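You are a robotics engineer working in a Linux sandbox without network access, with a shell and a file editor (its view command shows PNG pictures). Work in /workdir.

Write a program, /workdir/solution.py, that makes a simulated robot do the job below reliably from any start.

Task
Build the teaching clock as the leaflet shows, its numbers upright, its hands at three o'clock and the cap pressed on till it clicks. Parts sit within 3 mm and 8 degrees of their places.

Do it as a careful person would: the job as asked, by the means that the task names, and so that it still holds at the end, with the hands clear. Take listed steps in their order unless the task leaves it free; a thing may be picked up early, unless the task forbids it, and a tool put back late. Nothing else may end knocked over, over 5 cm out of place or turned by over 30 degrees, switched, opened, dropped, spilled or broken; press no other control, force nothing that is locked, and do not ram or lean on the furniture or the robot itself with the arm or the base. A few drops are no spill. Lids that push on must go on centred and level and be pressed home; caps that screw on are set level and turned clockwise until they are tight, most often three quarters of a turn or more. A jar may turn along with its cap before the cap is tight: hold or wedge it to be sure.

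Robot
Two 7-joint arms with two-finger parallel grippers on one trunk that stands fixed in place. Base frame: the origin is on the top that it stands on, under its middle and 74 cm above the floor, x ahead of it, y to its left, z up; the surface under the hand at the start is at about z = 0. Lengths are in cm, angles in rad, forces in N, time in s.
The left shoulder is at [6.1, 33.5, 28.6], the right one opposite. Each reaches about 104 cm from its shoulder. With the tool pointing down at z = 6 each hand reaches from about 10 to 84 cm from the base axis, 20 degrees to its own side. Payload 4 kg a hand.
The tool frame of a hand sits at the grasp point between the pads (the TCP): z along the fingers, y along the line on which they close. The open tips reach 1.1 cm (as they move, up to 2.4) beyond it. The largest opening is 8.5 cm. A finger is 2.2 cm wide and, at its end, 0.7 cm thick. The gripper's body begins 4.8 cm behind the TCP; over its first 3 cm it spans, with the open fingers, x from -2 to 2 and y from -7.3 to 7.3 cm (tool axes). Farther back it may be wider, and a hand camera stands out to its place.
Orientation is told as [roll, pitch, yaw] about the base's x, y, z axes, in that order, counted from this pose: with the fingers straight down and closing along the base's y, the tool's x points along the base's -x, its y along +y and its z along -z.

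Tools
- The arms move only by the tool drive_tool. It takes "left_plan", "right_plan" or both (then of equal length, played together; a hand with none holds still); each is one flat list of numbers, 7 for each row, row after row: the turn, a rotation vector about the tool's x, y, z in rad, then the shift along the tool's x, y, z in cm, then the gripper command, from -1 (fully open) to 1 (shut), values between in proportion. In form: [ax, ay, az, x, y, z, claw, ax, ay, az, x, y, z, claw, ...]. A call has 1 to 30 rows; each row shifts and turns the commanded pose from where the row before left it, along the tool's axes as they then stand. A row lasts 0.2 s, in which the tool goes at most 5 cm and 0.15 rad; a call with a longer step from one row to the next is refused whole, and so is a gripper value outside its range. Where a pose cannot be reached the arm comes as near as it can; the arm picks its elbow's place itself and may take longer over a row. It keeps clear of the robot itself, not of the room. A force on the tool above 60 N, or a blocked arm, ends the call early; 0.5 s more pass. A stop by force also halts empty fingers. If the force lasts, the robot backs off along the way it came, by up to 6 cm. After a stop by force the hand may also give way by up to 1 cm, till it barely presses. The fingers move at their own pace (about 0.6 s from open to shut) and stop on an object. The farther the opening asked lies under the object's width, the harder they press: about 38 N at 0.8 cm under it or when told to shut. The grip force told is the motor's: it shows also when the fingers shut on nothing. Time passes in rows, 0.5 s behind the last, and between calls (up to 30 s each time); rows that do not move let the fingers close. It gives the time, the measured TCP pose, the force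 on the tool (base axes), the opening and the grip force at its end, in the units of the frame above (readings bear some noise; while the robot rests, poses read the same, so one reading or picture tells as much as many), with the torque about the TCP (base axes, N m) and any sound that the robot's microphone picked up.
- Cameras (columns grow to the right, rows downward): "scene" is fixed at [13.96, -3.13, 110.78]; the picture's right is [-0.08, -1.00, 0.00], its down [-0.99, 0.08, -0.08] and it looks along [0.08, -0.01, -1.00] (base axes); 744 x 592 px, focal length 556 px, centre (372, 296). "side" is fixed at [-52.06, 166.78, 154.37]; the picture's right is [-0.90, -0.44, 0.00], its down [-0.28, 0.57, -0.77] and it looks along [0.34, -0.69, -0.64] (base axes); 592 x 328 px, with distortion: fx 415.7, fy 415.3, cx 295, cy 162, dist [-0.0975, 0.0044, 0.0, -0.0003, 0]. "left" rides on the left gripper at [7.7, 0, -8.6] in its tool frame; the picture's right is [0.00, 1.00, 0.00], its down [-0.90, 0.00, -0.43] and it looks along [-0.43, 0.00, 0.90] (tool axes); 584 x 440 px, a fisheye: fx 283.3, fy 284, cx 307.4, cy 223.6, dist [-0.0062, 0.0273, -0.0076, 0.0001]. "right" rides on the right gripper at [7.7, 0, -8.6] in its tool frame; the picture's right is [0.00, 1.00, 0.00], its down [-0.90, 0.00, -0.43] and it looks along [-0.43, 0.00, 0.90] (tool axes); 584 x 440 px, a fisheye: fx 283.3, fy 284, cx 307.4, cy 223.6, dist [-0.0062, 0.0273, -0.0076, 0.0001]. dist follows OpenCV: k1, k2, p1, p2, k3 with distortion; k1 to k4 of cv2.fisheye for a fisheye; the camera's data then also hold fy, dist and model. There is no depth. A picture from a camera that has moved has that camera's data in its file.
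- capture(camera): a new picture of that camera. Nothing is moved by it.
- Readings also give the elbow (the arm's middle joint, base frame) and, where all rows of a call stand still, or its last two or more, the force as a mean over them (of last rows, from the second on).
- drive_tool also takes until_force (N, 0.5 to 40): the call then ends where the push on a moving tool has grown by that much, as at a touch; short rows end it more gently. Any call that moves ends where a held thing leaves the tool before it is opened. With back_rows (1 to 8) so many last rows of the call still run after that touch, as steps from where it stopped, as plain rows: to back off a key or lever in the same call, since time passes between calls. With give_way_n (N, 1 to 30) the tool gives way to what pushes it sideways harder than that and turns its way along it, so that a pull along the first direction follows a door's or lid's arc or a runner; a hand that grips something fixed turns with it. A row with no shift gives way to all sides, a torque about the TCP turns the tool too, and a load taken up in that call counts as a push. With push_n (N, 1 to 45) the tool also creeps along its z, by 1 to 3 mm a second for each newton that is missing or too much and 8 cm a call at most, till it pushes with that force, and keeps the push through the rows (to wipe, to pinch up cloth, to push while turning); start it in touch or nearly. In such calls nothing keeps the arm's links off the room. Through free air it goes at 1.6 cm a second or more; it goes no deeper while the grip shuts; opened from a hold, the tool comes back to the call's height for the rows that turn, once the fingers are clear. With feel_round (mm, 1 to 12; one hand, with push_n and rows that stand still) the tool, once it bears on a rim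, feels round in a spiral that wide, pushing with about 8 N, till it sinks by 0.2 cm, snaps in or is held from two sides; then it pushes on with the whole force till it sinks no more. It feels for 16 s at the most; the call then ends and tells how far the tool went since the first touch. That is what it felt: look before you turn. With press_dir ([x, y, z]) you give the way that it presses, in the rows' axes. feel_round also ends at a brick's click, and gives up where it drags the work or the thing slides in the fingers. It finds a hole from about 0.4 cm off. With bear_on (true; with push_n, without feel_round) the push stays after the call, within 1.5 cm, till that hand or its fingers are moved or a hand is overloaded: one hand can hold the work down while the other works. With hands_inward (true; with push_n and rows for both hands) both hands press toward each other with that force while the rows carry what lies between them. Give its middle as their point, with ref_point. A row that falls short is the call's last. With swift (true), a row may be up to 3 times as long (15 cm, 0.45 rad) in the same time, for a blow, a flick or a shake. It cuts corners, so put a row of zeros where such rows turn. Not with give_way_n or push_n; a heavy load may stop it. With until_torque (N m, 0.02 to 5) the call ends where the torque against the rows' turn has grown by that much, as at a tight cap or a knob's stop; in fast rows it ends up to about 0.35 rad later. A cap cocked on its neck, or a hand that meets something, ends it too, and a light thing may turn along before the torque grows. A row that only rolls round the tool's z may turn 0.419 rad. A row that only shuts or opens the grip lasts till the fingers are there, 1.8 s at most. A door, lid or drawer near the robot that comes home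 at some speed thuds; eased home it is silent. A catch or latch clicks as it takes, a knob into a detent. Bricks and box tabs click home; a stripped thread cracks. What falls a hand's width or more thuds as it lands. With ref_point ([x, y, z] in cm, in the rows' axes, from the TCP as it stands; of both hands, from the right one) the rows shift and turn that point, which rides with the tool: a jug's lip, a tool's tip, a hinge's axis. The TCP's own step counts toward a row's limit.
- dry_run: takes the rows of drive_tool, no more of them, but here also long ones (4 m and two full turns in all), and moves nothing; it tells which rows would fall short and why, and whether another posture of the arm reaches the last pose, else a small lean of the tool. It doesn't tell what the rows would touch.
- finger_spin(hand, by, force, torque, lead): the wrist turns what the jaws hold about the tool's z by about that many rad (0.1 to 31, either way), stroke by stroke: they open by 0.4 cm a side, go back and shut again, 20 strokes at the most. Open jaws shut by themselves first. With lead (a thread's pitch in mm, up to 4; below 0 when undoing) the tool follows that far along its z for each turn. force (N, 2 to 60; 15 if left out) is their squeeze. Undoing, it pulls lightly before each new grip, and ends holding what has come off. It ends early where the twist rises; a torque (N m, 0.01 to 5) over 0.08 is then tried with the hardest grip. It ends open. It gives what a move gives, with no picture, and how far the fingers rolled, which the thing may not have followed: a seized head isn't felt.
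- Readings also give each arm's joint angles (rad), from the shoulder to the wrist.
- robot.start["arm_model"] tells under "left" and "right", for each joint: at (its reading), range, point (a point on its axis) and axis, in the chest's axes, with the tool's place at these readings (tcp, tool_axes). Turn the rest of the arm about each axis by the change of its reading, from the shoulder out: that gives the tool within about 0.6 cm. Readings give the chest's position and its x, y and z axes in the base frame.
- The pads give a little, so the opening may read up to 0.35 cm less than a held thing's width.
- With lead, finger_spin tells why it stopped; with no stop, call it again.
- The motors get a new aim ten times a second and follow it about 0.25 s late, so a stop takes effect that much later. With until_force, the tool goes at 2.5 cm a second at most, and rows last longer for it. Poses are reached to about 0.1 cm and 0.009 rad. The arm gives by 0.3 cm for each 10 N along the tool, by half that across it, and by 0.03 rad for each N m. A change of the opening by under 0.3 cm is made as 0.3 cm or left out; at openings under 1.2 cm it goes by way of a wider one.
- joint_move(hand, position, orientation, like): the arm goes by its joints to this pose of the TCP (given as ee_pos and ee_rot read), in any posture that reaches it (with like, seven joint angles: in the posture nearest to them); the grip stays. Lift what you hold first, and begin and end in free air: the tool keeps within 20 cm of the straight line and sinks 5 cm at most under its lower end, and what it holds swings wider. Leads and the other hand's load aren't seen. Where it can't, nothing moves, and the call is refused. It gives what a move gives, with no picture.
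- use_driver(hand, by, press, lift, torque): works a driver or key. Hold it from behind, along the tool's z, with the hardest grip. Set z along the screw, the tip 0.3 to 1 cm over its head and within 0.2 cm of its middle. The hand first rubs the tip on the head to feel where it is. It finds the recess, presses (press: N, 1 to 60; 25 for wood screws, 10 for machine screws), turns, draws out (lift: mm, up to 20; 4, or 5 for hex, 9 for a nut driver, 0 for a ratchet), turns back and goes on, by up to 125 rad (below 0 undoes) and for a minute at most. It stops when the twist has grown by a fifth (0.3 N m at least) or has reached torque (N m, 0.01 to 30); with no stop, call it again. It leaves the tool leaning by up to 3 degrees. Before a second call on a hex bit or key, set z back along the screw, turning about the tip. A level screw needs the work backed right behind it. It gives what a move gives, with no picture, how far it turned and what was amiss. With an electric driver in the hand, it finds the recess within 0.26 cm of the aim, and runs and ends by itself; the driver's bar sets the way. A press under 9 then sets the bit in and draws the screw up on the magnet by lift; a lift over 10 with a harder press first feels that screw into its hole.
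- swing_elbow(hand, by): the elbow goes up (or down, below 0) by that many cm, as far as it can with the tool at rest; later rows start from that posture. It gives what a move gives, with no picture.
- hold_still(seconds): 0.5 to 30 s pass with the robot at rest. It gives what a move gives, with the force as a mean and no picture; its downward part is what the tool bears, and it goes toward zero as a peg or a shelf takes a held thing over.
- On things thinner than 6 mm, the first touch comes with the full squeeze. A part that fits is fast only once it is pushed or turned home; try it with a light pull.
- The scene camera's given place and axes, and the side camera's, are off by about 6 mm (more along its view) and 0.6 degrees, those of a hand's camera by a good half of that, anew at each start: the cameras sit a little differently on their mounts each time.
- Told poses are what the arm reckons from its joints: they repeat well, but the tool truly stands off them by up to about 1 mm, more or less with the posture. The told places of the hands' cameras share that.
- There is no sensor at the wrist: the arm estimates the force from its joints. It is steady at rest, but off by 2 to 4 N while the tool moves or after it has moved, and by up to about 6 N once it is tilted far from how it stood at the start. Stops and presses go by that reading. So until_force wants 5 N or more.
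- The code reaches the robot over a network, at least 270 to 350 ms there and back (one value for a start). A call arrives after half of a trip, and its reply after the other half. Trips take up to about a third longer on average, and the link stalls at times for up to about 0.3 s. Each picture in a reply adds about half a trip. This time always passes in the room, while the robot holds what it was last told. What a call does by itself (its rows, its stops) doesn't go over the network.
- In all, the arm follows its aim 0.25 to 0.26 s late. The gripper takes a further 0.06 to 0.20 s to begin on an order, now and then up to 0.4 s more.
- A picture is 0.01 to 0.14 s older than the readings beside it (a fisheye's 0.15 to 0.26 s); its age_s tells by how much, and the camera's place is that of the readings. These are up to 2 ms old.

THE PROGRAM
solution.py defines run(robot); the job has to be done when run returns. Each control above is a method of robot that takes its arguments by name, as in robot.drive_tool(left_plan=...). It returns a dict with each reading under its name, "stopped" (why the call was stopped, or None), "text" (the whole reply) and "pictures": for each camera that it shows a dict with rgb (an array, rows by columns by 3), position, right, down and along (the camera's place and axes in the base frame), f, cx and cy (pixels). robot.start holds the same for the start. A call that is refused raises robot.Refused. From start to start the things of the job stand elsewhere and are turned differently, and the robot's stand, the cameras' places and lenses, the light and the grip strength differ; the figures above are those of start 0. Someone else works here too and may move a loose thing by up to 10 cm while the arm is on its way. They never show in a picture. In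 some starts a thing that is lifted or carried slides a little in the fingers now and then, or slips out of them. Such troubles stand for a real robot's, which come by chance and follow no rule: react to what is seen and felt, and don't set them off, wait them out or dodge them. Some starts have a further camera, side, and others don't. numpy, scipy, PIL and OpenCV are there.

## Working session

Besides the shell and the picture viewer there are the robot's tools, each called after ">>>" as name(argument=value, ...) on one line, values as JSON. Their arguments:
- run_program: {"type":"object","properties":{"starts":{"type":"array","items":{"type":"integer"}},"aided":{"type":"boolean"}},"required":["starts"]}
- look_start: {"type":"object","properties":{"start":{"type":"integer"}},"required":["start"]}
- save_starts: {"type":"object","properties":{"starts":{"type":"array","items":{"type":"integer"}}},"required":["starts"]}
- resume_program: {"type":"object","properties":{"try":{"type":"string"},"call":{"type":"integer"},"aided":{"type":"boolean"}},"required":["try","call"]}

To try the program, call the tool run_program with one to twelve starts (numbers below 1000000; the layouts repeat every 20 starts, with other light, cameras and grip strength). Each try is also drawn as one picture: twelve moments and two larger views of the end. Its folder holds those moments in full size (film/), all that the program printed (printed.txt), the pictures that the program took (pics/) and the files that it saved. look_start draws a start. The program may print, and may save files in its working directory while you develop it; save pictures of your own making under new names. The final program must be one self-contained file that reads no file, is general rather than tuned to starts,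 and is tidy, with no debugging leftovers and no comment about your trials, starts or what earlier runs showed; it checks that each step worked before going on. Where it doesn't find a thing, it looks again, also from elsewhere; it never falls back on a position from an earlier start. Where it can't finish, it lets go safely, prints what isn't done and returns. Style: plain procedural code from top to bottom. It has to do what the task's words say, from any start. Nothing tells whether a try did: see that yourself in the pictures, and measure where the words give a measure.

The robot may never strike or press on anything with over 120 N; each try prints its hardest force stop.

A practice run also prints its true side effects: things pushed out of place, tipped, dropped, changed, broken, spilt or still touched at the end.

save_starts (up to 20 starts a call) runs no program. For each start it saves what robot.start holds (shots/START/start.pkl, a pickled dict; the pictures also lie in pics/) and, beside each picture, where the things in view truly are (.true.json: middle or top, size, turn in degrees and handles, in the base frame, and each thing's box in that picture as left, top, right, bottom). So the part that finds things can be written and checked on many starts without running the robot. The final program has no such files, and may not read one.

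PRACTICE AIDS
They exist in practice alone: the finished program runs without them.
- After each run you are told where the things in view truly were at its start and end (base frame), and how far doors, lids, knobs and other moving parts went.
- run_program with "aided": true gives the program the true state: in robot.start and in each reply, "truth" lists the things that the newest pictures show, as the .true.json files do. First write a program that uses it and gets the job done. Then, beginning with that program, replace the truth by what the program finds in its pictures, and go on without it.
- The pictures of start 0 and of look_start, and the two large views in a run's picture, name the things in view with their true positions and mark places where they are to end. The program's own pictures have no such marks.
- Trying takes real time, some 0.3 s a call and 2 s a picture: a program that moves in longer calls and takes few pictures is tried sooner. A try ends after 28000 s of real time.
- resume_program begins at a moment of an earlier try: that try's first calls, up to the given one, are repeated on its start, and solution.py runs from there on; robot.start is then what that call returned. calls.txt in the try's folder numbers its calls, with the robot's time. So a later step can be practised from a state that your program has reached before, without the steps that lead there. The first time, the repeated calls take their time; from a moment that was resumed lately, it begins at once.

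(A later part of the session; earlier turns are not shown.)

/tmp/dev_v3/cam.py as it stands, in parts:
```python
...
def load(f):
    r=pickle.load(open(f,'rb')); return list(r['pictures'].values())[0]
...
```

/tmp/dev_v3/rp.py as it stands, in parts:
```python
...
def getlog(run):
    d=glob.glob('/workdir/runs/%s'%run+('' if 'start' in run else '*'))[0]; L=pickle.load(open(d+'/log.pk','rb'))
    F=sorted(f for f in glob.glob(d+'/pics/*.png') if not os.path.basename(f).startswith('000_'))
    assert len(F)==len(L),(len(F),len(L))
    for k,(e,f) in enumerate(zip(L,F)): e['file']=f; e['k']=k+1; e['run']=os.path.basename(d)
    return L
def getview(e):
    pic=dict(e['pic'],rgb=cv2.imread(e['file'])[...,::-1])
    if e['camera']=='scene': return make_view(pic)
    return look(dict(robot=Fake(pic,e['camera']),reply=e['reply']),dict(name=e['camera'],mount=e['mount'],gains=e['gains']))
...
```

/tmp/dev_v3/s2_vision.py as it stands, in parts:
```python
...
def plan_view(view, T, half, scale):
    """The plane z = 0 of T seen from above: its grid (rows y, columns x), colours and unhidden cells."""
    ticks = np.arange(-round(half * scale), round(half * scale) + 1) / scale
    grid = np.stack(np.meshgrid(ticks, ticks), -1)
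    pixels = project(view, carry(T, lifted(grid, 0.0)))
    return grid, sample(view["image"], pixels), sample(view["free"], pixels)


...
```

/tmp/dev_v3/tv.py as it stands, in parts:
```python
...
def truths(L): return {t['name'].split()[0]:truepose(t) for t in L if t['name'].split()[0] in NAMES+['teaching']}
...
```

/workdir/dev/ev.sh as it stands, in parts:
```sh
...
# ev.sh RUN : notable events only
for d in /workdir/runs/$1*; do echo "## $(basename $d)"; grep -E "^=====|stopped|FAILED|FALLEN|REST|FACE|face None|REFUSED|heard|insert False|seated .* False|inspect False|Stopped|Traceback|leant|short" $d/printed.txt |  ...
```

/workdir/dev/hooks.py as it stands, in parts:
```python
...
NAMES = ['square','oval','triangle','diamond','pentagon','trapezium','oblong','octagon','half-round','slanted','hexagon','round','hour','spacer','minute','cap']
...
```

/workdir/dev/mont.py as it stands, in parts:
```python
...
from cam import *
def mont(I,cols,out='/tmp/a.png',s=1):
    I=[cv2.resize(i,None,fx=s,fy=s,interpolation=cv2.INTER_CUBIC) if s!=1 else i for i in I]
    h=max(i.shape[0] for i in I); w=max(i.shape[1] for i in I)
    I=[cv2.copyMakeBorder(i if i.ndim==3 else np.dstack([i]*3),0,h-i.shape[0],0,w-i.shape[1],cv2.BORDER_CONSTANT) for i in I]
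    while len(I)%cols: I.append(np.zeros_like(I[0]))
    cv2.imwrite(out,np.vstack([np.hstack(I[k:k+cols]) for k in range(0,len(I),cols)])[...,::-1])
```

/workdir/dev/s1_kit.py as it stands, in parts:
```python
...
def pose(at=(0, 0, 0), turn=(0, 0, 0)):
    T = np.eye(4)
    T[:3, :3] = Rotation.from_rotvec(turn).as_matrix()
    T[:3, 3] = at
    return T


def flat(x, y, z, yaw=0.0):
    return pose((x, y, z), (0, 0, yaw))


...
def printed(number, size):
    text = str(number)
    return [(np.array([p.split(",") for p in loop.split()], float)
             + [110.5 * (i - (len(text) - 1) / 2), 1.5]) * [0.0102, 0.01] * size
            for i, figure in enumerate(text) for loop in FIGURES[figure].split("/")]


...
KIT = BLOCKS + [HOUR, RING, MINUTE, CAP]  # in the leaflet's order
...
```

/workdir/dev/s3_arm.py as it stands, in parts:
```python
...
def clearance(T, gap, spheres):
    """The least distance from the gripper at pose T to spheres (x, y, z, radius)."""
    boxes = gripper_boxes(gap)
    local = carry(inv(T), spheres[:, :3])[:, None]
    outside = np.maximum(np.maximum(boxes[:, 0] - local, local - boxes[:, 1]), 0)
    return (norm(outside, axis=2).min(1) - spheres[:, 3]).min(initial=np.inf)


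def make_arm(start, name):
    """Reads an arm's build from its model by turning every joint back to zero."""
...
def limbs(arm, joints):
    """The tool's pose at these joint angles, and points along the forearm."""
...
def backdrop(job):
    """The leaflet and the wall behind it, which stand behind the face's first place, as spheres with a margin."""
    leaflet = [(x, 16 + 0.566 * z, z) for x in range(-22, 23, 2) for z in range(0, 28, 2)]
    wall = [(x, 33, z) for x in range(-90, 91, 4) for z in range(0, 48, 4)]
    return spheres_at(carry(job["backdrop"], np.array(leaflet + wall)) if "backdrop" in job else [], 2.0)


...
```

```bash
cd /workdir; sed 's/; the commanded pose is now the measured one//; s/  */ /g' runs/012_start4/printed.txt | cut -c1-330 | head -40
```

```text
 #1 t5 joint r swing<travel<park<take_turn<look_d [ 29.96 -49.99 20.02] F [-0.5 -0.3 0.1] gap 8.51 0.1 [-1.44 0.66 -1.25 1.86 0.48 1.37 2.45] 
 #2 t21 joint l swing<travel<look_down<look_at<fin [31.01 23.47 23.86] F [-0.9 -0.3 0.1] gap 8.51 0.1 [-0.59 0.19 -1.03 2. 0.12 1.16 2.64] 
 #3 t24 joint l swing<travel<look_down<look_at<fin [28.04 11.74 16.71] F [-0.4 -0.3 -0.7] gap 8.51 0.2 [-0.19 0.67 -1.24 1.97 0.47 1.11 1.88] 
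 #4 PIC1 left look<look<look_down<look_at<find_face
 #5 t28 joint l swing<travel<look_down<look_at<fin [25.51 30.02 16.75] F [-1.9 -0.1 -0.2] gap 8.51 0.2 [-0.94 0.61 -1.48 2.23 0.51 1.14 2.27] 
 #6 PIC2 left look<look<look_down<look_at<find_face
 #7 t31 joint l swing<travel<park<take_turn<look_d [29.97 50.04 19.95] F [-0.8 -0.4 0.7] gap 8.51 0.0 [-1.44 0.66 -1.25 1.86 0.48 1.37 2.45] 
 #8 t35 joint r swing<travel<look_down<look_at<fin [ 30.97 -23.02 16.73] F [ 0.4 -1.7 1.7] gap 8.51 0.0 [-0.4 0.66 -1.31 2.05 0.64 1.27 2.7 ] 
 #9 PIC3 right look<look<look_down<look_at<find_face
 #10 t40 joint r swing<travel<park<take_turn<look_d [ 30. -50.06 20.02] F [ 1.5 -0.2 -0.4] gap 8.51 0.1 [-1.44 0.66 -1.25 1.86 0.48 1.37 2.45] 
 #11 t46 joint l swing<travel<look_down<look_at<fin [ 24.75 -11.91 18.65] F [ 9. -2.6 6.2] gap 8.29 0.2 [ 0.64 0.82 -1.01 1.41 0.62 1.37 2.22] stopped (left hand): the arm was blocked (hand on something outside) {'stops so far': 1}
 #12 t47 drive l swing<travel<look_down<look_at<fin [24.99 -7.14 21.71] F [ 8.1 -3.1 4. ] gap 8.43 0.0 {'stops so far': 1}
 #13 t54 joint l swing<travel<park<take_turn<look_d [30.02 50. 20.02] F [ 1.4 -1.7 -1. ] gap 8.51 0.1 [-1.44 0.66 -1.24 1.86 0.48 1.37 2.45] {'stops so far': 1}
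 #14 t58 joint r swing<travel<look_down<look_at<fin [ 26.91 -15.08 17.24] F [ 6.2 -5.7 2.5] gap 8.57 0.1 [-0.51 0.6 -1.57 2.23 0.67 0.94 1.05] stopped (right hand): the arm was blocked (hand on something outside) {'stops so far': 2}
 #15 t60 drive r swing<travel<look_down<look_at<fin [ 27.12 -19.99 20.51] F [ 0.3 1.1 -0.7] gap 8.51 0.1 {'stops so far': 2}
 #16 t64 joint r swing<travel<park<take_turn<look_d [ 29.98 -49.97 20.02] F [ 1.2 1.8 -1.3] gap 8.51 0.1 [-1.44 0.66 -1.25 1.87 0.48 1.37 2.44] {'stops so far': 2}
 #17 t68 joint l swing<travel<look_down<look_at<fin [24.38 18.47 20.71] F [ 1.7 -0.7 1.2] gap 8.51 0.1 [-0.44 0.62 -1.37 2.01 0.34 1.29 2.07] {'stops so far': 2}
 #18 t71 joint l swing<travel<look_down<look_at<fin [30.91 2.03 19.63] F [7.4 9.9 4.8] gap 8.57 0.5 [ 0.28 0.84 -1.05 1.46 0.47 1.55 2.29] stopped (left hand): the force on the tool passed its limit at 66 N (the readings are from after the stop) {'stops so far': '3, the hardest at 66 N'}
 #19 t73 drive l swing<travel<look_down<look_at<fin [28.6 6.35 22.93] F [-0.7 0.7 -0.8] gap 8.51 0.0 {'stops so far': '3, the hardest at 66 N'}
 #20 t78 joint l swing<travel<park<take_turn<look_d [30.04 49.99 19.98] F [ 0.2 -0.6 0.7] gap 8.51 0.1 [-1.44 0.66 -1.25 1.86 0.48 1.37 2.45] {'stops so far': '3, the hardest at 66 N'}
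 #21 t82 joint r swing<travel<look_down<look_at<fin [ 24.75 -17.48 15.95] F [ 1.5 -1.7 5.1] gap 8.6 0.1 [-0.66 0.63 -1.4 2.24 0.36 0.87 1.5 ] stopped (right hand): the force on the tool passed its limit at 72 N (the readings are from after the stop) {'stops so far': '4, the hardest at 72 N'}
 #22 t83 drive r swing<travel<look_down<look_at<fin [ 25.35 -22.39 19.51] F [-1.6 -0.1 -0.8] gap 8.51 0.1 {'stops so far': '4, the hardest at 72 N'}
 #23 t86 joint r swing<travel<park<take_turn<look_d [ 29.98 -50.04 20. ] F [-0.5 1.4 0.3] gap 8.51 0.0 [-1.45 0.66 -1.25 1.87 0.48 1.37 2.45] {'stops so far': '4, the hardest at 72 N'}
 #24 t90 joint l swing<travel<look_down<look_at<fin [25.48 20.01 16.68] F [ 1.6 -1.2 0.7] gap 8.51 0.1 [-0.52 0.62 -1.39 2.16 0.47 1.09 1.99] {'stops so far': '4, the hardest at 72 N'}
 #25 PIC4 left look<look<look_down<look_at<find_face
 #26 t94 joint l swing<travel<park<take_turn<look_d [30.02 50.04 20. ] F [0.8 0. 0.5] gap 8.51 0.1 [-1.44 0.66 -1.25 1.86 0.48 1.37 2.45] {'stops so far': '4, the hardest at 72 N'}
 #27 t98 joint r swing<travel<look_down<look_at<fin [26.43 -9.87 17.24] F [17.1 -4.3 11.5] gap 8.29 0.1 [-0.16 0.66 -1.26 1.99 0.46 1.09 1.81] {'stops so far': '4, the hardest at 72 N'}
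 #28 t100 joint r swing<travel<look_down<look_at<fin [ 28.57 -10.02 15.47] F [ 0. -2.7 5.8] gap 8.48 0.0 [-0.1 0.79 -1.08 1.82 0.34 1.21 2.04] {'stops so far': '4, the hardest at 72 N'}
 #29 PIC5 right look<look<look_down<look_at<find_face
Stopped: the clock face was not found. Not done: block 1, block 2, block 3, block 4, block 5, block 6, block 7, block 8, block 9, block 10, block 11, block 12, hour hand, spacer ring, minute hand, cap
 #30 t105 joint r swing<travel<park [ 29.97 -49.99 19.96] F [-0.5 0.3 0.6] gap 8.51 0.1 [-1.44 0.66 -1.24 1.86 0.48 1.37 2.45] {'stops so far': '4, the hardest at 72 N'}
cpu 1.76267186
 
```

View /workdir/runs/012_start4/film.png

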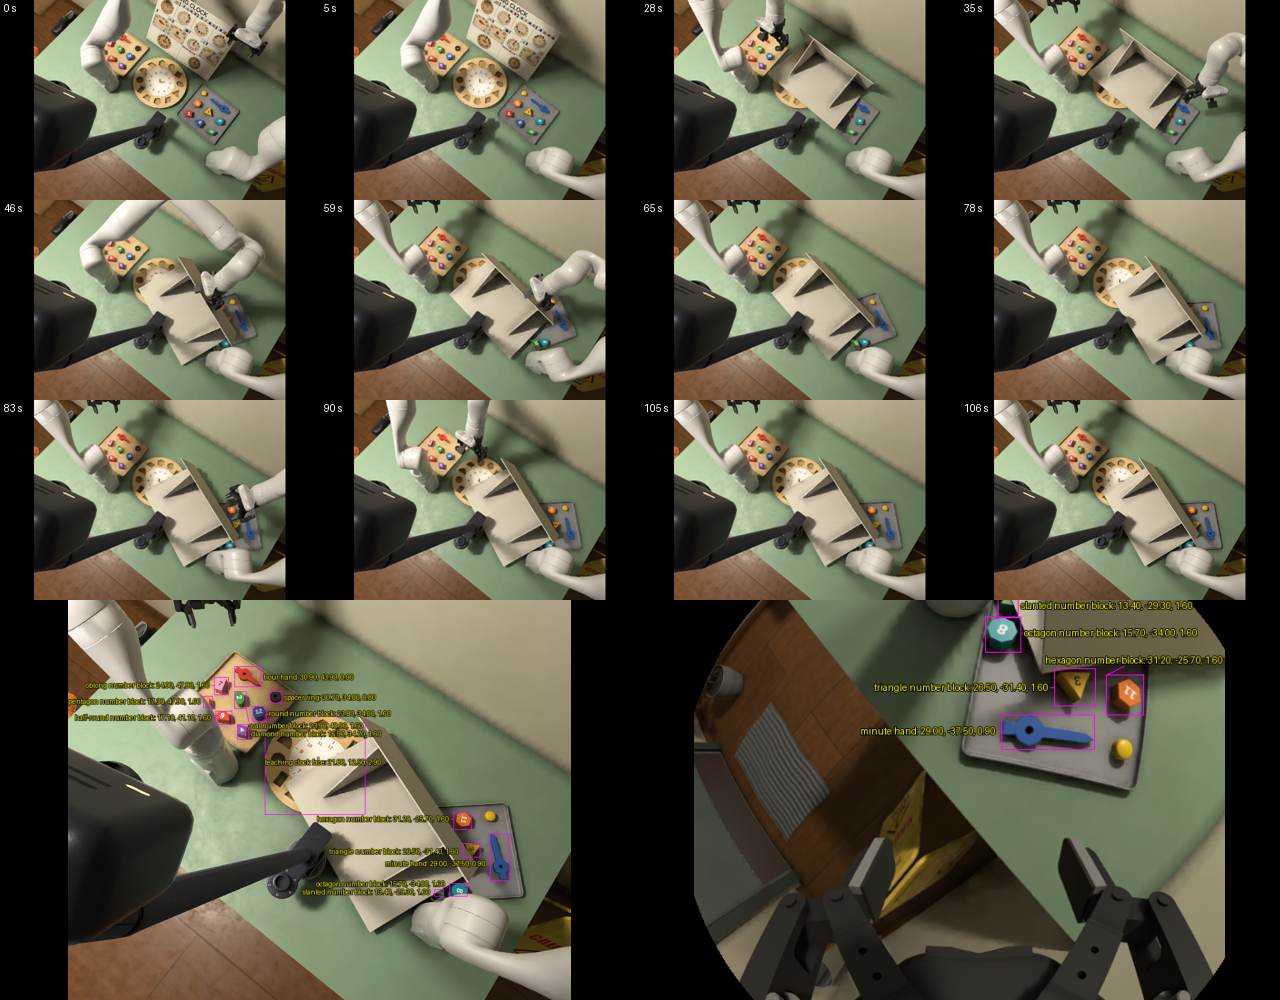

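```bash
cd /workdir; head -5 runs/008_start4/printed.txt | cut -c1-200; head -8 runs/012_start4/calls.txt | cut -c1-400; ls runs/012_start4/film; cat > /tmp/t12.py <<'EOF'
exec(open('/workdir/dev/rp.py').read())
for s in range(20):
    st=pickle.load(open(f'/workdir/shots/{s}/start.pkl','rb'))
    tr=truths(json.load(open(f'/workdir/shots/{s}/pics/000_scene.true.json'))['things'])
    f=tr.get('teaching')
    print(s,None if f is None else f[:2,3].round(0),*[(np.round(st[h+'_ee_pos']).tolist(),np.round(st[h+'_joint angles'],1).tolist()) for h in('left','right')])
EOF
python3 /tmp/t12.py | tr -d ',' | sed 's/\.0\b//g'
```

```text
  #1 t5 joint r travel<park<take_turn<look_from<lo [ 29.98 -49.98  20.01] F [-0.3  0.3  0.5] gap 8.51 0.1 [-1.44  0.66 -1.24  1.86  0.48  1.37  2.45]  
  #2 t19 joint l travel<look_from<look_at<find_face [28.03 11.72 16.7 ] F [-0.9 -1.1 -1.9] gap 8.51 0.1 [-0.19  0.67 -1.23  1.97  0.47  1.11  1.88]  
  #3 PIC1 left look<look_from<look_at<find_face
    face [ 0.08 -0.1  -0.19  0.17  0.02 -0.42] 387
  #4 t21 joint l travel<look_from<calibrate_camera [27.66 11.45 16.78] F [ 0.5  0.7 -0.3] gap 8.51 0.2 [-0.18  0.67 -1.23  1.97  0.46  1.11  1.87]  
1 5.0 s joint_move
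2 21.1 s joint_move
3 24.3 s joint_move
4 24.7 s capture
5 28.0 s joint_move
6 28.4 s capture
7 31.3 s joint_move
8 35.0 s joint_move
00_0s.png
01_5s.png
02_28s.png
03_35s.png
04_46s.png
05_59s.png
06_65s.png
07_78s.png
08_83s.png
09_90s.png
10_105s.png
11_106s.png
0 [27.  7.] ([44 12 25] [0.1 0.4 -0.5 1.6 0.2 1.2 2.4]) ([42 -18 33] [-0.3 0.3 -0.8 1.5 0.2 1.4 2.5])
1 [27.  7.] ([43 16 32] [-0.1 0.3 -0.6 1.5 0.2 1.4 2.5]) ([48 -26 29] [-0.6 0.6 -1.4 1.5 0.6 1.5 2.4])
2 [32. 12.] ([40 22 33] [-0.7 0.5 -1.5 1.6 0.5 1.5 2.3]) ([43 -17 33] [-0.2 0.3 -0.8 1.5 0.2 1.4 2.5])
3 [32. 12.] ([51 35 27] [0.7 0.6 1.1 1.5 -0.5 1.4 -2.6]) ([45 -11 24] [0.2 0.4 -0.5 1.6 0.2 1.2 2.4])
4 [22. 12.] ([50 35 25] [0.7 0.6 1.3 1.6 -0.6 1.4 -2.5]) ([45 -11 28] [0.1 0.4 -0.6 1.5 0.2 1.3 2.4])
5 [27.  7.] ([42 18 31] [-0.3 0.3 -1 1.6 0.3 1.4 2.5]) ([48 -26 28] [-0.6 0.7 -1.4 1.6 0.7 1.5 2.3])
6 [32.  7.] ([43 17 28] [-0.1 0.3 -0.7 1.6 0.2 1.2 2.5]) ([51 -27 29] [-0.5 0.6 -1.1 1.4 0.5 1.4 2.6])
7 [27.  7.] ([43 17 33] [-0.1 0.3 -0.6 1.5 0.2 1.4 2.6]) ([47 -28 29] [-0.7 0.7 -1.5 1.6 0.7 1.5 2.4])
8 [32. 17.] ([45 30 34] [-0.8 0.5 -1.3 1.5 0.5 1.5 2.6]) ([38 -2 29] [0.7 0.3 -0.1 1.5 0 1.3 2.4])
9 [22. 12.] ([45 31 32] [-0.8 0.5 -1.4 1.6 0.5 1.5 2.5]) ([36 -10 35] [0.3 0.2 -0.4 1.5 0.1 1.4 2.4])
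10 [27. 17.] ([37 27 34] [-1 0.5 -1.8 1.7 0.5 1.5 2.3]) ([45 -9 27] [0.2 0.4 -0.5 1.5 0.2 1.3 2.4])
11 [22.  7.] ([44 15 35] [-0.1 0.3 -0.7 1.4 0.2 1.5 2.5]) ([46 -28 28] [-0.7 0.7 -1.5 1.6 0.7 1.5 2.3])
12 [27.  7.] ([45 10 30] [0.2 0.4 -0.5 1.4 0.2 1.4 2.4]) ([47 -27 31] [-0.7 0.6 -1.4 1.5 0.6 1.5 2.4])
13 [27.  7.] ([49 24 25] [-0.2 0.4 -0.6 1.6 0.3 1.2 2.7]) ([49 -24 29] [-0.5 0.5 -1.1 1.5 0.5 1.4 2.5])
14 [27.  7.] ([44 14 32] [0.1 0.3 -0.4 1.5 0.1 1.4 2.6]) ([49 -24 31] [-0.5 0.5 -1.1 1.5 0.5 1.5 2.5])
15 [32.  2.] ([54 6 35] [0.4 0.6 -0.3 0.9 0.2 1.7 2.5]) ([47 -28 26] [-0.7 0.7 -1.5 1.6 0.7 1.4 2.3])
16 [37.  7.] ([44 12 26] [0.2 0.4 -0.5 1.6 0.2 1.2 2.5]) ([50 -20 27] [-0.3 0.5 -0.9 1.5 0.4 1.3 2.5])
17 [32. 12.] ([43 17 35] [-0.1 0.3 -0.7 1.5 0.2 1.5 2.6]) ([44 -14 34] [-0 0.4 -0.7 1.4 0.2 1.5 2.5])
18 [27.  7.] ([44 15 34] [0 0.3 -0.6 1.4 0.2 1.5 2.5]) ([46 -29 32] [-0.7 0.6 -1.4 1.5 0.6 1.5 2.4])
19 [27.  7.] ([43 17 31] [-0 0.3 -0.6 1.6 0.2 1.3 2.6]) ([50 -20 29] [-0.3 0.6 -1 1.4 0.4 1.4 2.5])
```

View /workdir/shots/4/pics/000_scene.png

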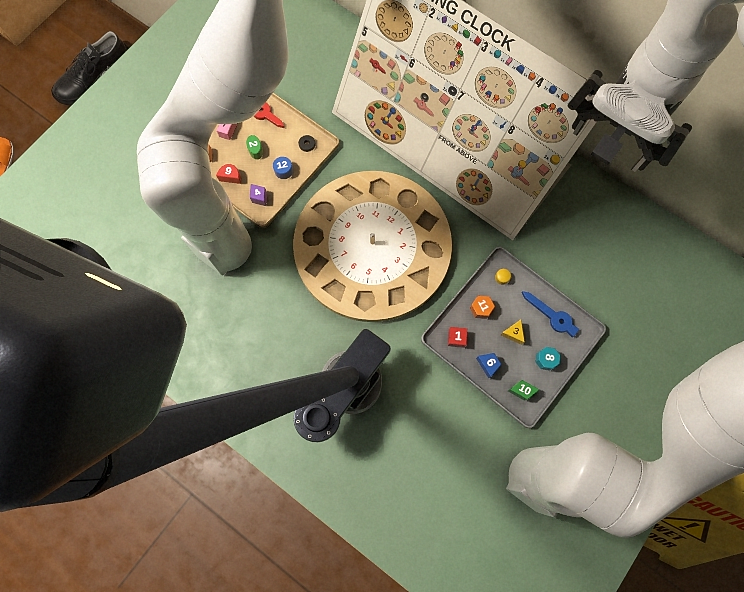

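```bash
cd /workdir; cat > /tmp/t12.py <<'EOF'
exec(open('/workdir/dev/rp.py').read())
st=pickle.load(open(f'/workdir/shots/4/start.pkl','rb')); arm=make_arm(st,'left'); job=dict(backdrop=flat(21.8,12,0,-np.pi/2)); B=backdrop(job); B=B[:23*14]
for end in ([-0.59,0.19,-1.03,2.,0.12,1.16,2.64],[-0.19,0.67,-1.23,1.97,0.47,1.11,1.88]):
    print([ (limbs(arm,q)[0][:3,3].round().tolist(), round(float(clearance(limbs(arm,q)[0],8.5,B)+2),1)) for q in np.linspace(st['left_joint angles'],end,12)[:7]])
EOF
python3 /tmp/t12.py | sed 's/\.0\b//g'; cat > dev/drops.py <<'EOF'
import re,glob,sys
for d in sorted(glob.glob('/workdir/runs/%s*'%sys.argv[1])):
    txt=open(d+'/printed.txt').read(); print('##',d[-8:])
    for sec in txt.split('===== ')[1:]:
        name=sec.split('\n')[0]; tr=re.findall(r'TRUTH .*?\((\[.*?\]), (\S+), (\S+), (\[.*?\])\)',sec); fl=re.findall(r'FALLEN.*?tilt (\S+) (\S+)',sec); gu=re.findall(r'GIVEUP the .*? (was not|cannot|did not)',sec)
        if not tr and not gu: continue
        print(f"{name.replace('block ','b'):8.8}", tr and f"tilt {tr[0][2]:>3} z {tr[0][3]}", 'pics',sec.count('PIC'),'picks',sec.count('pick ok'),sec.count('pick FAILED'),'F',' '.join(f'{float(a):.0f}:{b}' for a,b in fl[:3]), gu or '')
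EOF
python3 dev/drops.py 012
```

```text
[([49, 35, 26], 1.7), ([47, 34, 23], 2.6), ([45, 33, 21], 0.4), ([43, 32, 20], 0), ([41, 30, 19], 0.9), ([39, 29, 19], 0.3), ([37, 27, 20], 1.7)]
[([49, 35, 26], 1.7), ([46, 33, 21], 1.4), ([43, 31, 18], 0), ([40, 29, 15], 0), ([38, 27, 13], 0), ([35, 25, 12], 0), ([34, 23, 11], 0)]
## 2_start1
b1       tilt  90 z [0.4, 3.3] pics 59 picks 2 14 F 91:0.8 89:0.73 89:0.72 ['did not']
b2       tilt  87 z [1.4, 4.2] pics 9 picks 3 0 F 86:0.78 
b3       tilt  90 z [-1.3, 3.9] pics 35 picks 16 0 F 91:0.68 ['did not']
b4       tilt  90 z [-1.3, 4.0] pics 37 picks 15 1 F 89:0.69 90:0.67 ['did not']
b5       tilt  90 z [-0.7, 3.9] pics 5 picks 1 0 F 89:0.79 ['cannot']
b6       tilt   0 z [2.0, 4.4] pics 5 picks 2 0 F  
b7       tilt   0 z [0.4, 2.8] pics 5 picks 2 0 F  
b8       tilt   0 z [2.0, 4.4] pics 5 picks 2 0 F  
b9       tilt  90 z [0.4, 3.1] pics 10 picks 2 0 F 91:0.87 29:0.89 ['cannot']
b10      tilt  90 z [0.4, 2.8] pics 21 picks 3 3 F 90:0.65 88:0.71 88:0.67 
b11      tilt   0 z [2.0, 4.4] pics 3 picks 1 0 F  
b12      tilt   0 z [2.0, 4.4] pics 4 picks 2 0 F  
hour han tilt  28 z [-0.2, 5.2] pics 5 picks 1 0 F 152:0.91 ['cannot']
spacer r tilt   0 z [0.4, 1.2] pics 22 picks 2 5 F 8:0.89 171:0.84 ['cannot']
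minute h tilt   0 z [2.0, 3.0] pics 5 picks 2 0 F  
cap      [] pics 18 picks 2 2 F  ['cannot']
## _start11
b1       tilt   0 z [2.0, 4.4] pics 5 picks 2 0 F  
b2       tilt   0 z [2.0, 4.4] pics 5 picks 2 0 F  
b3       tilt  31 z [-0.5, 4.2] pics 9 picks 3 0 F 31:0.86 
b4       tilt   0 z [0.4, 2.8] pics 5 picks 2 0 F  
b5       tilt  90 z [-1.1, 3.9] pics 61 picks 1 15 F 90:0.78 90:0.73 90:0.73 ['did not']
b6       tilt  30 z [0.9, 5.3] pics 17 picks 1 6 F 82:0.71 ['cannot']
b7       tilt   0 z [0.4, 2.8] pics 13 picks 3 0 F  
b8       tilt   0 z [0.4, 2.8] pics 5 picks 2 0 F  
b9       tilt  90 z [1.5, 5.1] pics 9 picks 3 0 F 90:0.86 
b10      tilt  90 z [-0.5, 4.3] pics 14 picks 4 0 F 91:0.76 179:0.85 
b11      tilt 180 z [0.0, 2.4] pics 2 picks 1 0 F  ['cannot']
b12      tilt  90 z [-0.3, 4.7] pics 9 picks 3 0 F 89:0.74 
hour han tilt   0 z [2.0, 3.0] pics 5 picks 2 0 F  
spacer r tilt  30 z [1.8, 4.4] pics 9 picks 3 0 F 31:0.85 
minute h tilt   6 z [0.4, 2.6] pics 6 picks 2 0 F  
cap      [] pics 83 picks 11 0 F  ['cannot']
## _start15
b1       tilt   0 z [2.0, 4.4] pics 5 picks 2 0 F  
b2       tilt  90 z [0.1, 3.4] pics 132 picks 3 0 F 87:0.69 165:0.21 106:0.5 ['was not']
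b3       tilt   0 z [0.0, 2.4] pics 5 picks 2 0 F  
b4       tilt   0 z [0.4, 2.8] pics 5 picks 2 0 F  
b5       tilt  90 z [-0.7, 4.3] pics 9 picks 3 0 F 89:0.7 
b6       tilt 180 z [0.0, 2.4] pics 5 picks 1 0 F 177:0.86 ['cannot']
b7       tilt  90 z [0.0, 2.2] pics 9 picks 3 0 F 174:0.7 ['cannot']
b8       tilt  90 z [1.3, 6.2] pics 9 picks 3 0 F 91:0.83 
b9       tilt  90 z [-0.5, 3.1] pics 9 picks 3 0 F 90:0.71 
b10      tilt   0 z [2.0, 4.4] pics 5 picks 2 0 F  
b11      tilt   0 z [2.0, 4.4] pics 5 picks 2 0 F  
b12      tilt   0 z [2.0, 4.4] pics 3 picks 1 0 F  
hour han tilt  10 z [0.4, 2.9] pics 3 picks 1 0 F  ['cannot']
spacer r tilt 179 z [0.0, 0.8] pics 126 picks 0 0 F 117:0.33 85:0.22 46:0.23 ['was not']
minute h tilt   8 z [2.0, 4.7] pics 2 picks 1 0 F  ['cannot']
cap      [] pics 17 picks 2 0 F 61:0.41 ['cannot']
## _start18
b1       tilt   0 z [0.0, 2.4] pics 5 picks 2 0 F  
b2       tilt   0 z [2.8, 5.2] pics 9 picks 3 0 F 2:0.93 
b3       tilt   0 z [0.0, 2.4] pics 5 picks 2 0 F  
b4       tilt   0 z [2.0, 4.4] pics 5 picks 2 0 F  
b5       tilt   0 z [0.4, 2.8] pics 5 picks 2 0 F  
b6       tilt  90 z [0.0, 2.6] pics 5 picks 1 0 F 90:0.73 ['cannot']
b7       tilt   0 z [0.4, 2.8] pics 5 picks 2 0 F  
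b8       tilt 180 z [0.4, 2.8] pics 7 picks 2 0 F 178:0.88 ['cannot']
b9       tilt   0 z [0.4, 2.8] pics 5 picks 2 0 F  
b10      tilt   0 z [0.4, 2.8] pics 5 picks 2 0 F  
b11      tilt  90 z [0.0, 3.4] pics 5 picks 1 0 F 90:0.81 ['cannot']
b12      tilt   0 z [0.4, 2.8] pics 5 picks 2 0 F  
hour han tilt   0 z [0.4, 1.4] pics 7 picks 3 0 F  
spacer r tilt   0 z [0.0, 0.8] pics 92 picks 1 15 F 141:0.28 144:0.25 41:0.28 ['did not']
minute h tilt   0 z [0.4, 1.4] pics 33 picks 1 15 F  ['did not']
cap      [] pics 75 picks 11 0 F  ['cannot']
## 2_start4
## 2_start6
b1       tilt 180 z [0.4, 2.8] pics 40 picks 15 1 F 178:0.93 88:0.75 89:0.78 ['did not']
b2       tilt  90 z [0.0, 2.6] pics 37 picks 16 0 F 90:0.67 88:0.67 ['did not']
b3       tilt  90 z [0.3, 5.5] pics 34 picks 16 0 F 90:0.85 ['did not']
b4       tilt  90 z [-1.3, 4.0] pics 5 picks 1 0 F 90:0.7 ['cannot']
b5       tilt   0 z [0.4, 2.8] pics 5 picks 2 0 F  
b6       tilt   0 z [2.0, 4.4] pics 3 picks 1 0 F  
b7       tilt   0 z [0.4, 2.8] pics 5 picks 2 0 F  
b8       tilt   0 z [2.0, 4.4] pics 5 picks 2 0 F  
b9       tilt  90 z [-0.1, 3.5] pics 9 picks 3 0 F 89:0.71 
b10      tilt   0 z [0.4, 2.8] pics 5 picks 2 0 F  
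b11      tilt   0 z [2.0, 4.4] pics 3 picks 1 0 F  
b12      tilt 180 z [0.0, 2.4] pics 5 picks 1 0 F 179:0.83 ['cannot']
hour han tilt   0 z [2.0, 3.0] pics 5 picks 2 0 F  
spacer r tilt  64 z [2.4, 6.6] pics 2 picks 1 0 F  
minute h tilt   0 z [0.4, 1.4] pics 33 picks 2 14 F  ['did not']
```

```bash
cd /workdir; cat > dev/lg.sh <<'EOF'
#!/bin/sh
# lg.sh RUN 'part regex' [lines] [skip]
sed -n "/===== $2\$/,\$p" /workdir/runs/$1/printed.txt | grep -v "travel<\|^    face\|    fit \|  paint \|seated .* False" | sed 's/; the commanded pose.*tool got//; s/; the commanded pose is now the measured one//; s/<install//g; s/look<look/look/; s/the force on the tool changed by as much as was asked/FORCE/; s/stopped in row [0-9]* ([a-z]* hand)://; s/ t[0-9]* drive//; s/{.*}//; s/  */ /g' | cut -c1-150 | tail -n +${4:-1} | head -${3:-30}
EOF
dev/lg.sh 012_start1 'block 3' 42 8; echo; dev/lg.sh 012_start1 'block 1' 40 8
```

```text
 #469 r set_gap<pick<shift<make_room [24.19 -4.15 5.51] F [ 0.1 0.4 -0.3] gap 3.45 36.3 
 pick ok
 #470 r transport<transport<set_down<shift [22.21 1.48 7.8 ] F [ 0.8 -0.8 -0.1] gap 3.45 36.7 
 #471 r set_down<shift<make_room [22.17 1.44 5.51] F [ 0.5 -0.1 0.1] gap 3.45 36.5 FORCE 
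 #472 r set_gap<let_go<shift<make_room<ins [22.17 1.44 5.5 ] F [0.8 0.1 0.1] gap 4.32 0.1 
 #473 r let_go<shift<make_room [22.23 1.46 8.55] F [ 0.5 -0.3 0. ] gap 4.32 0.1 
 #478 PIC87 left look<look_down<look_at<locate
 saw block 11 [ 21.64 1.36 2. -0. -0. -110.77] 
 plan block 3 [ 28.51 -22.97 0.4 0. 0. -68.95] 47 [('r', 4, 0.3, 0, -1.48, 1.4), ('r', 4, 0.15, 0, -1.16, 1.4)]
 #482 PIC88 right look<pick<put_in
 saw block 3 [ 28.6 -22.97 0.4 0. 0. -68.94] 
 #484 r pick<put_in [ 29.01 -23.59 3.93] F [-1. 0.2 -0.2] gap 4.92 0.0 
 #485 r set_gap<pick<put_in [ 29.04 -23.59 3.95] F [-1. 0.1 -0.1] gap 3.45 36.3 
 pick ok
 #486 r transport<put_in<b [21.74 -4.96 8.71] F [-0.3 -0.8 -0.3] gap 4.6 0.0 
 DROP block 3 6 10 [ 21.55 -4.22 5.16 -0.15 0.09 -90.73]
 #487 r set_gap<let_go<put_in [21.73 -4.97 8.72] F [-0.3 -0.4 -0.2] gap 4.21 0.2 
 #488 r let_go<put_in [21.72 -4.94 11.8 ] F [ 0.2 -0.8 0.3] gap 4.21 0.0 
 #492 PIC89 right look<look_down<look_at<locate
 TRUTH block 3 ([27.0, -14.5, 1.3], -79.0, 90, [-1.3, 3.9])
 saw block 3 None 
 #495 PIC90 right look<look_down<look_at<look_closely
 saw block 3 None 
 #499 PIC91 right look<look_down<look_at<look_closely
 saw block 3 None 
 #503 PIC92 right look<look_down<look_at<look_closely
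 saw block 3 None 
 FALLEN block 3 [ 28.23 -14.69 1.54 -15.22 -91.46 34.17] tilt 91.0 0.68
 REST block 3 [ 28.23 -14.69 1.54 -15.22 -91.46 34.17] None None
 REST block 11 [ 21.65 1.34 2. -0. -0. -110.58] ('l', 4, 0.3, 0, -1.41, 1.4) [ 21.6 1.4 2. -0. -0. -110.58]
 #508 PIC93 left look<pick<shift
 saw block 11 [ 21.65 1.45 2. -0. -0. -110.63] 
 #510 l pick<shift<make_room [21.99 1.07 5.56] F [-0.6 2.5 1.1] gap 4.83 0.1 
 #511 l set_gap<pick<shift<make_room [22. 1.08 5.55] F [-0.6 2.6 1.3] gap 3.45 37.3 
 pick ok
 #512 l transport<transport<set_down<shift [21.96 0.94 7.82] F [-0.2 1.9 -0.9] gap 3.45 36.6 
 #513 l set_down<shift<make_room [21.96 1. 5.56] F [-0.4 1.3 1.9] gap 3.45 36.4 FORCE 
 #514 l set_gap<let_go<shift<make_room<ins [21.96 1. 5.55] F [-0.6 1.2 1.6] gap 4.32 0.0 
 #515 l let_go<shift<make_room [21.95 0.99 8.54] F [ 0.3 0.8 -0.6] gap 4.32 0.2 
 #519 PIC94 left look<look_down<look_at<locate
 saw block 11 [ 21.68 1.37 2. -0. -0. -110.43] 
 REST block 3 [ 28.23 -14.69 1.54 -15.22 -91.46 34.17] None None

 #64 r transport<put_in<b [26.33 -7.7 7.08] F [ 0.2 -1.1 -0.3] gap 4.07 0.2 
 DROP block 1 2 6 [ 25.85 -7.95 3.49 -0.45 -0.11 -69.68]
 #65 r set_gap<let_go<put_in [26.34 -7.72 7.08] F [ 0.3 -1.2 -0.2] gap 3.68 0.1 
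 #66 r let_go<put_in [26.38 -7.73 10.14] F [ 1.2 -1.5 -1.3] gap 3.68 0.2 
 #70 PIC19 right look<look_down<look_at<locate
 TRUTH block 1 ([23.6, -14.4, 1.9], -65.0, 90, [0.4, 3.3])
 saw block 1 None 
 #73 PIC20 right look<look_down<look_at<look_closely
 saw block 1 None 
 #77 PIC21 right look<look_down<look_at<look_closely
 saw block 1 None 
 #81 PIC22 right look<look_down<look_at<look_closely
 saw block 1 None 
 FALLEN block 1 [ 22.5 -14.83 1.79 -115.22 -25.23 -113.27] tilt 91.0 0.8
 REST block 1 [ 22.5 -14.83 1.79 -115.22 -25.23 -113.27] None None
 REST block 11 [ 27.83 -16.1 0.4 -0. -0. -108.93] ('r', 1, 0.3, 0, -1.57, 1.4) [ 21.54 1.41 2. -0. -0. -108.93]
 #85 PIC23 right look<pick<shift
 saw block 11 [ 27.81 -16.11 0.4 -0. -0. -108.73] 
 #87 r pick<shift<make_room [ 28.34 -15.98 3.93] F [ 0.6 -0.3 0.9] gap 4.81 0.1 
 #88 r set_gap<pick<shift<make_room [ 28.35 -16. 3.96] F [ 0.4 -0.3 1.2] gap 3.45 36.5 
 pick ok
 #89 r transport<set_down<shift<make_room [22.02 1.56 7.57] F [ 1.8 -0.9 -0.8] gap 4.6 0.0 
 DROP block 11 7 11 [ 21.49 1.43 4.01 -0.13 -0.29 -108.58]
 #90 r set_gap<let_go<shift<make_room<ins [22.06 1.53 7.59] F [ 2.1 -0.7 -0.5] gap 4.21 0.0 
 #91 r let_go<shift<make_room [22.19 1.53 10.66] F [ 0.6 0.2 -1.4] gap 4.21 0.0 
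 #96 PIC24 left look<look_down<look_at<locate
 saw block 11 [ 23.75 -4.14 2. -0. -0. -109.75] 
 REST block 1 [ 22.5 -14.83 1.79 -115.22 -25.23 -113.27] ('r', 2, 0.75, 5, 0.48, 1.4) [ 18.11 9.97 2. 0. 0. 158.6 ]
 #101 r pick<shift [ 25.7 -13.33 3.7 ] F [ 2.5 -0.7 0.1] gap 4.21 0.6 FORCE 
 #102 r pick<shift [ 25.69 -13.33 3.79] F [ 1.7 -0.8 -1.8] gap 4.21 0.0 
 #103 r pick<shift [ 25.69 -13.35 6.41] F [ 1.2 -1. -1.9] gap 4.21 0.1 
 pick FAILED
 #107 PIC25 right look<look_down<look_at<locate
 saw block 1 None 
 #110 PIC26 right look<look_down<look_at<look_closely
 saw block 1 None 
 #114 PIC27 right look<look_down<look_at<look_closely
 saw block 1 None 
 #118 PIC28 right look<look_down<look_at<look_closely
 saw block 1 None 
```

```bash
cd /workdir
cat > /tmp/t13.py <<'EOF'
exec(open('/workdir/dev/rp.py').read())
cases=[(1,'block 1'),(1,'block 3'),(1,'block 4'),(1,'block 5'),(1,'hour hand'),(1,'spacer ring'),(11,'block 5'),(11,'block 6'),(15,'block 2'),(15,'hour hand'),(15,'spacer ring'),(15,'minute hand'),(18,'block 6'),(18,'block 11'),(18,'spacer ring'),(18,'minute hand'),(6,'block 2'),(6,'block 3'),(6,'block 4'),(6,'minute hand')]
ims=[]; Ls={}
for s,p in cases:
    L=Ls.setdefault(s,None) or getlog(f'012_start{s}'); Ls[s]=L
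    n=NAMES[[q['name'] for q in KIT].index(p)]
    E=[e for e in L if e['part']==p and e['camera']!='scene' and 'look_at' in e['who'] and any(t['name'].startswith(n) for t in e['truth'])]
    E=[e for e in E if 'locate' in e['who'] or 'closely' in e['who']]
    e=E[-1] if s!=15 or p not in('block 2','spacer ring') else E[-1]; t=[t for t in e['truth'] if t['name'].startswith(n)][0]
    v=getview(e); g,c,f=plan_view(v,flat(*t['centre'],-np.pi/2),6.5,17)
    im=np.ascontiguousarray((c[::-1].clip(0,1)*255).astype(np.uint8)); cv2.putText(im,f"{s} {p} {t['tilt']}",(3,14),0,.45,(255,255,255),1); ims.append(im)
cv2.imwrite('/tmp/a.png',np.vstack([np.hstack(ims[i:i+5]) for i in range(0,20,5)])[...,::-1])
EOF
python3 /tmp/t13.py
```

```text
(no output)
```

View /tmp/a.png

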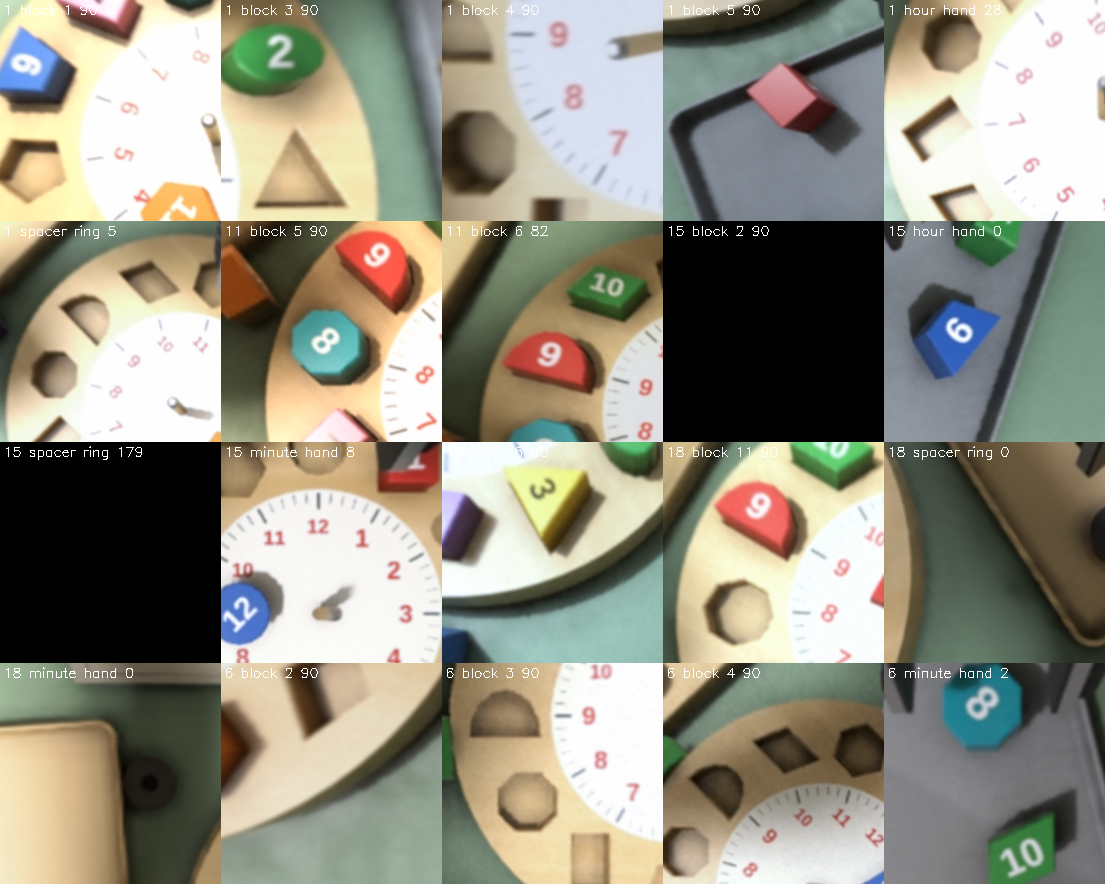

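```bash
cd /workdir; ls runs/012_start1/pics | sed -n '5,7p;30,33p'; sed -i "s|F=sorted(f for f in glob.glob(d+'/pics/\*.png') if not os.path.basename(f).startswith('000_'))|F=sorted((f for f in glob.glob(d+'/pics/*.png') if not os.path.basename(f).startswith('000_')),key=lambda f:int(os.path.basename(f).split('_')[0]))|" dev/rp.py; sed -i "s|d=glob.glob('/workdir/runs/%s'%run+('' if 'start' in run else '\*'))\[0\]|d=glob.glob('/workdir/runs/%s'%run+('' if 'start' in run else '*'))[0]|" dev/rp.py; sed -i "s|e=E\[-1\] if s!=15.*else E\[-1\];|e=min(E[-6:] if s!=15 else E,key=lambda e:norm(np.array(e['pic']['position'][:2])-[t for t in e['truth'] if t['name'].startswith(n)][0]['centre'][:2]));|" /tmp/t13.py; python3 /tmp/t13.py
```

```text
000_scene.json
000_scene.png
000_side.json
044_right.png
050_right.json
050_right.png
055_right.json
```

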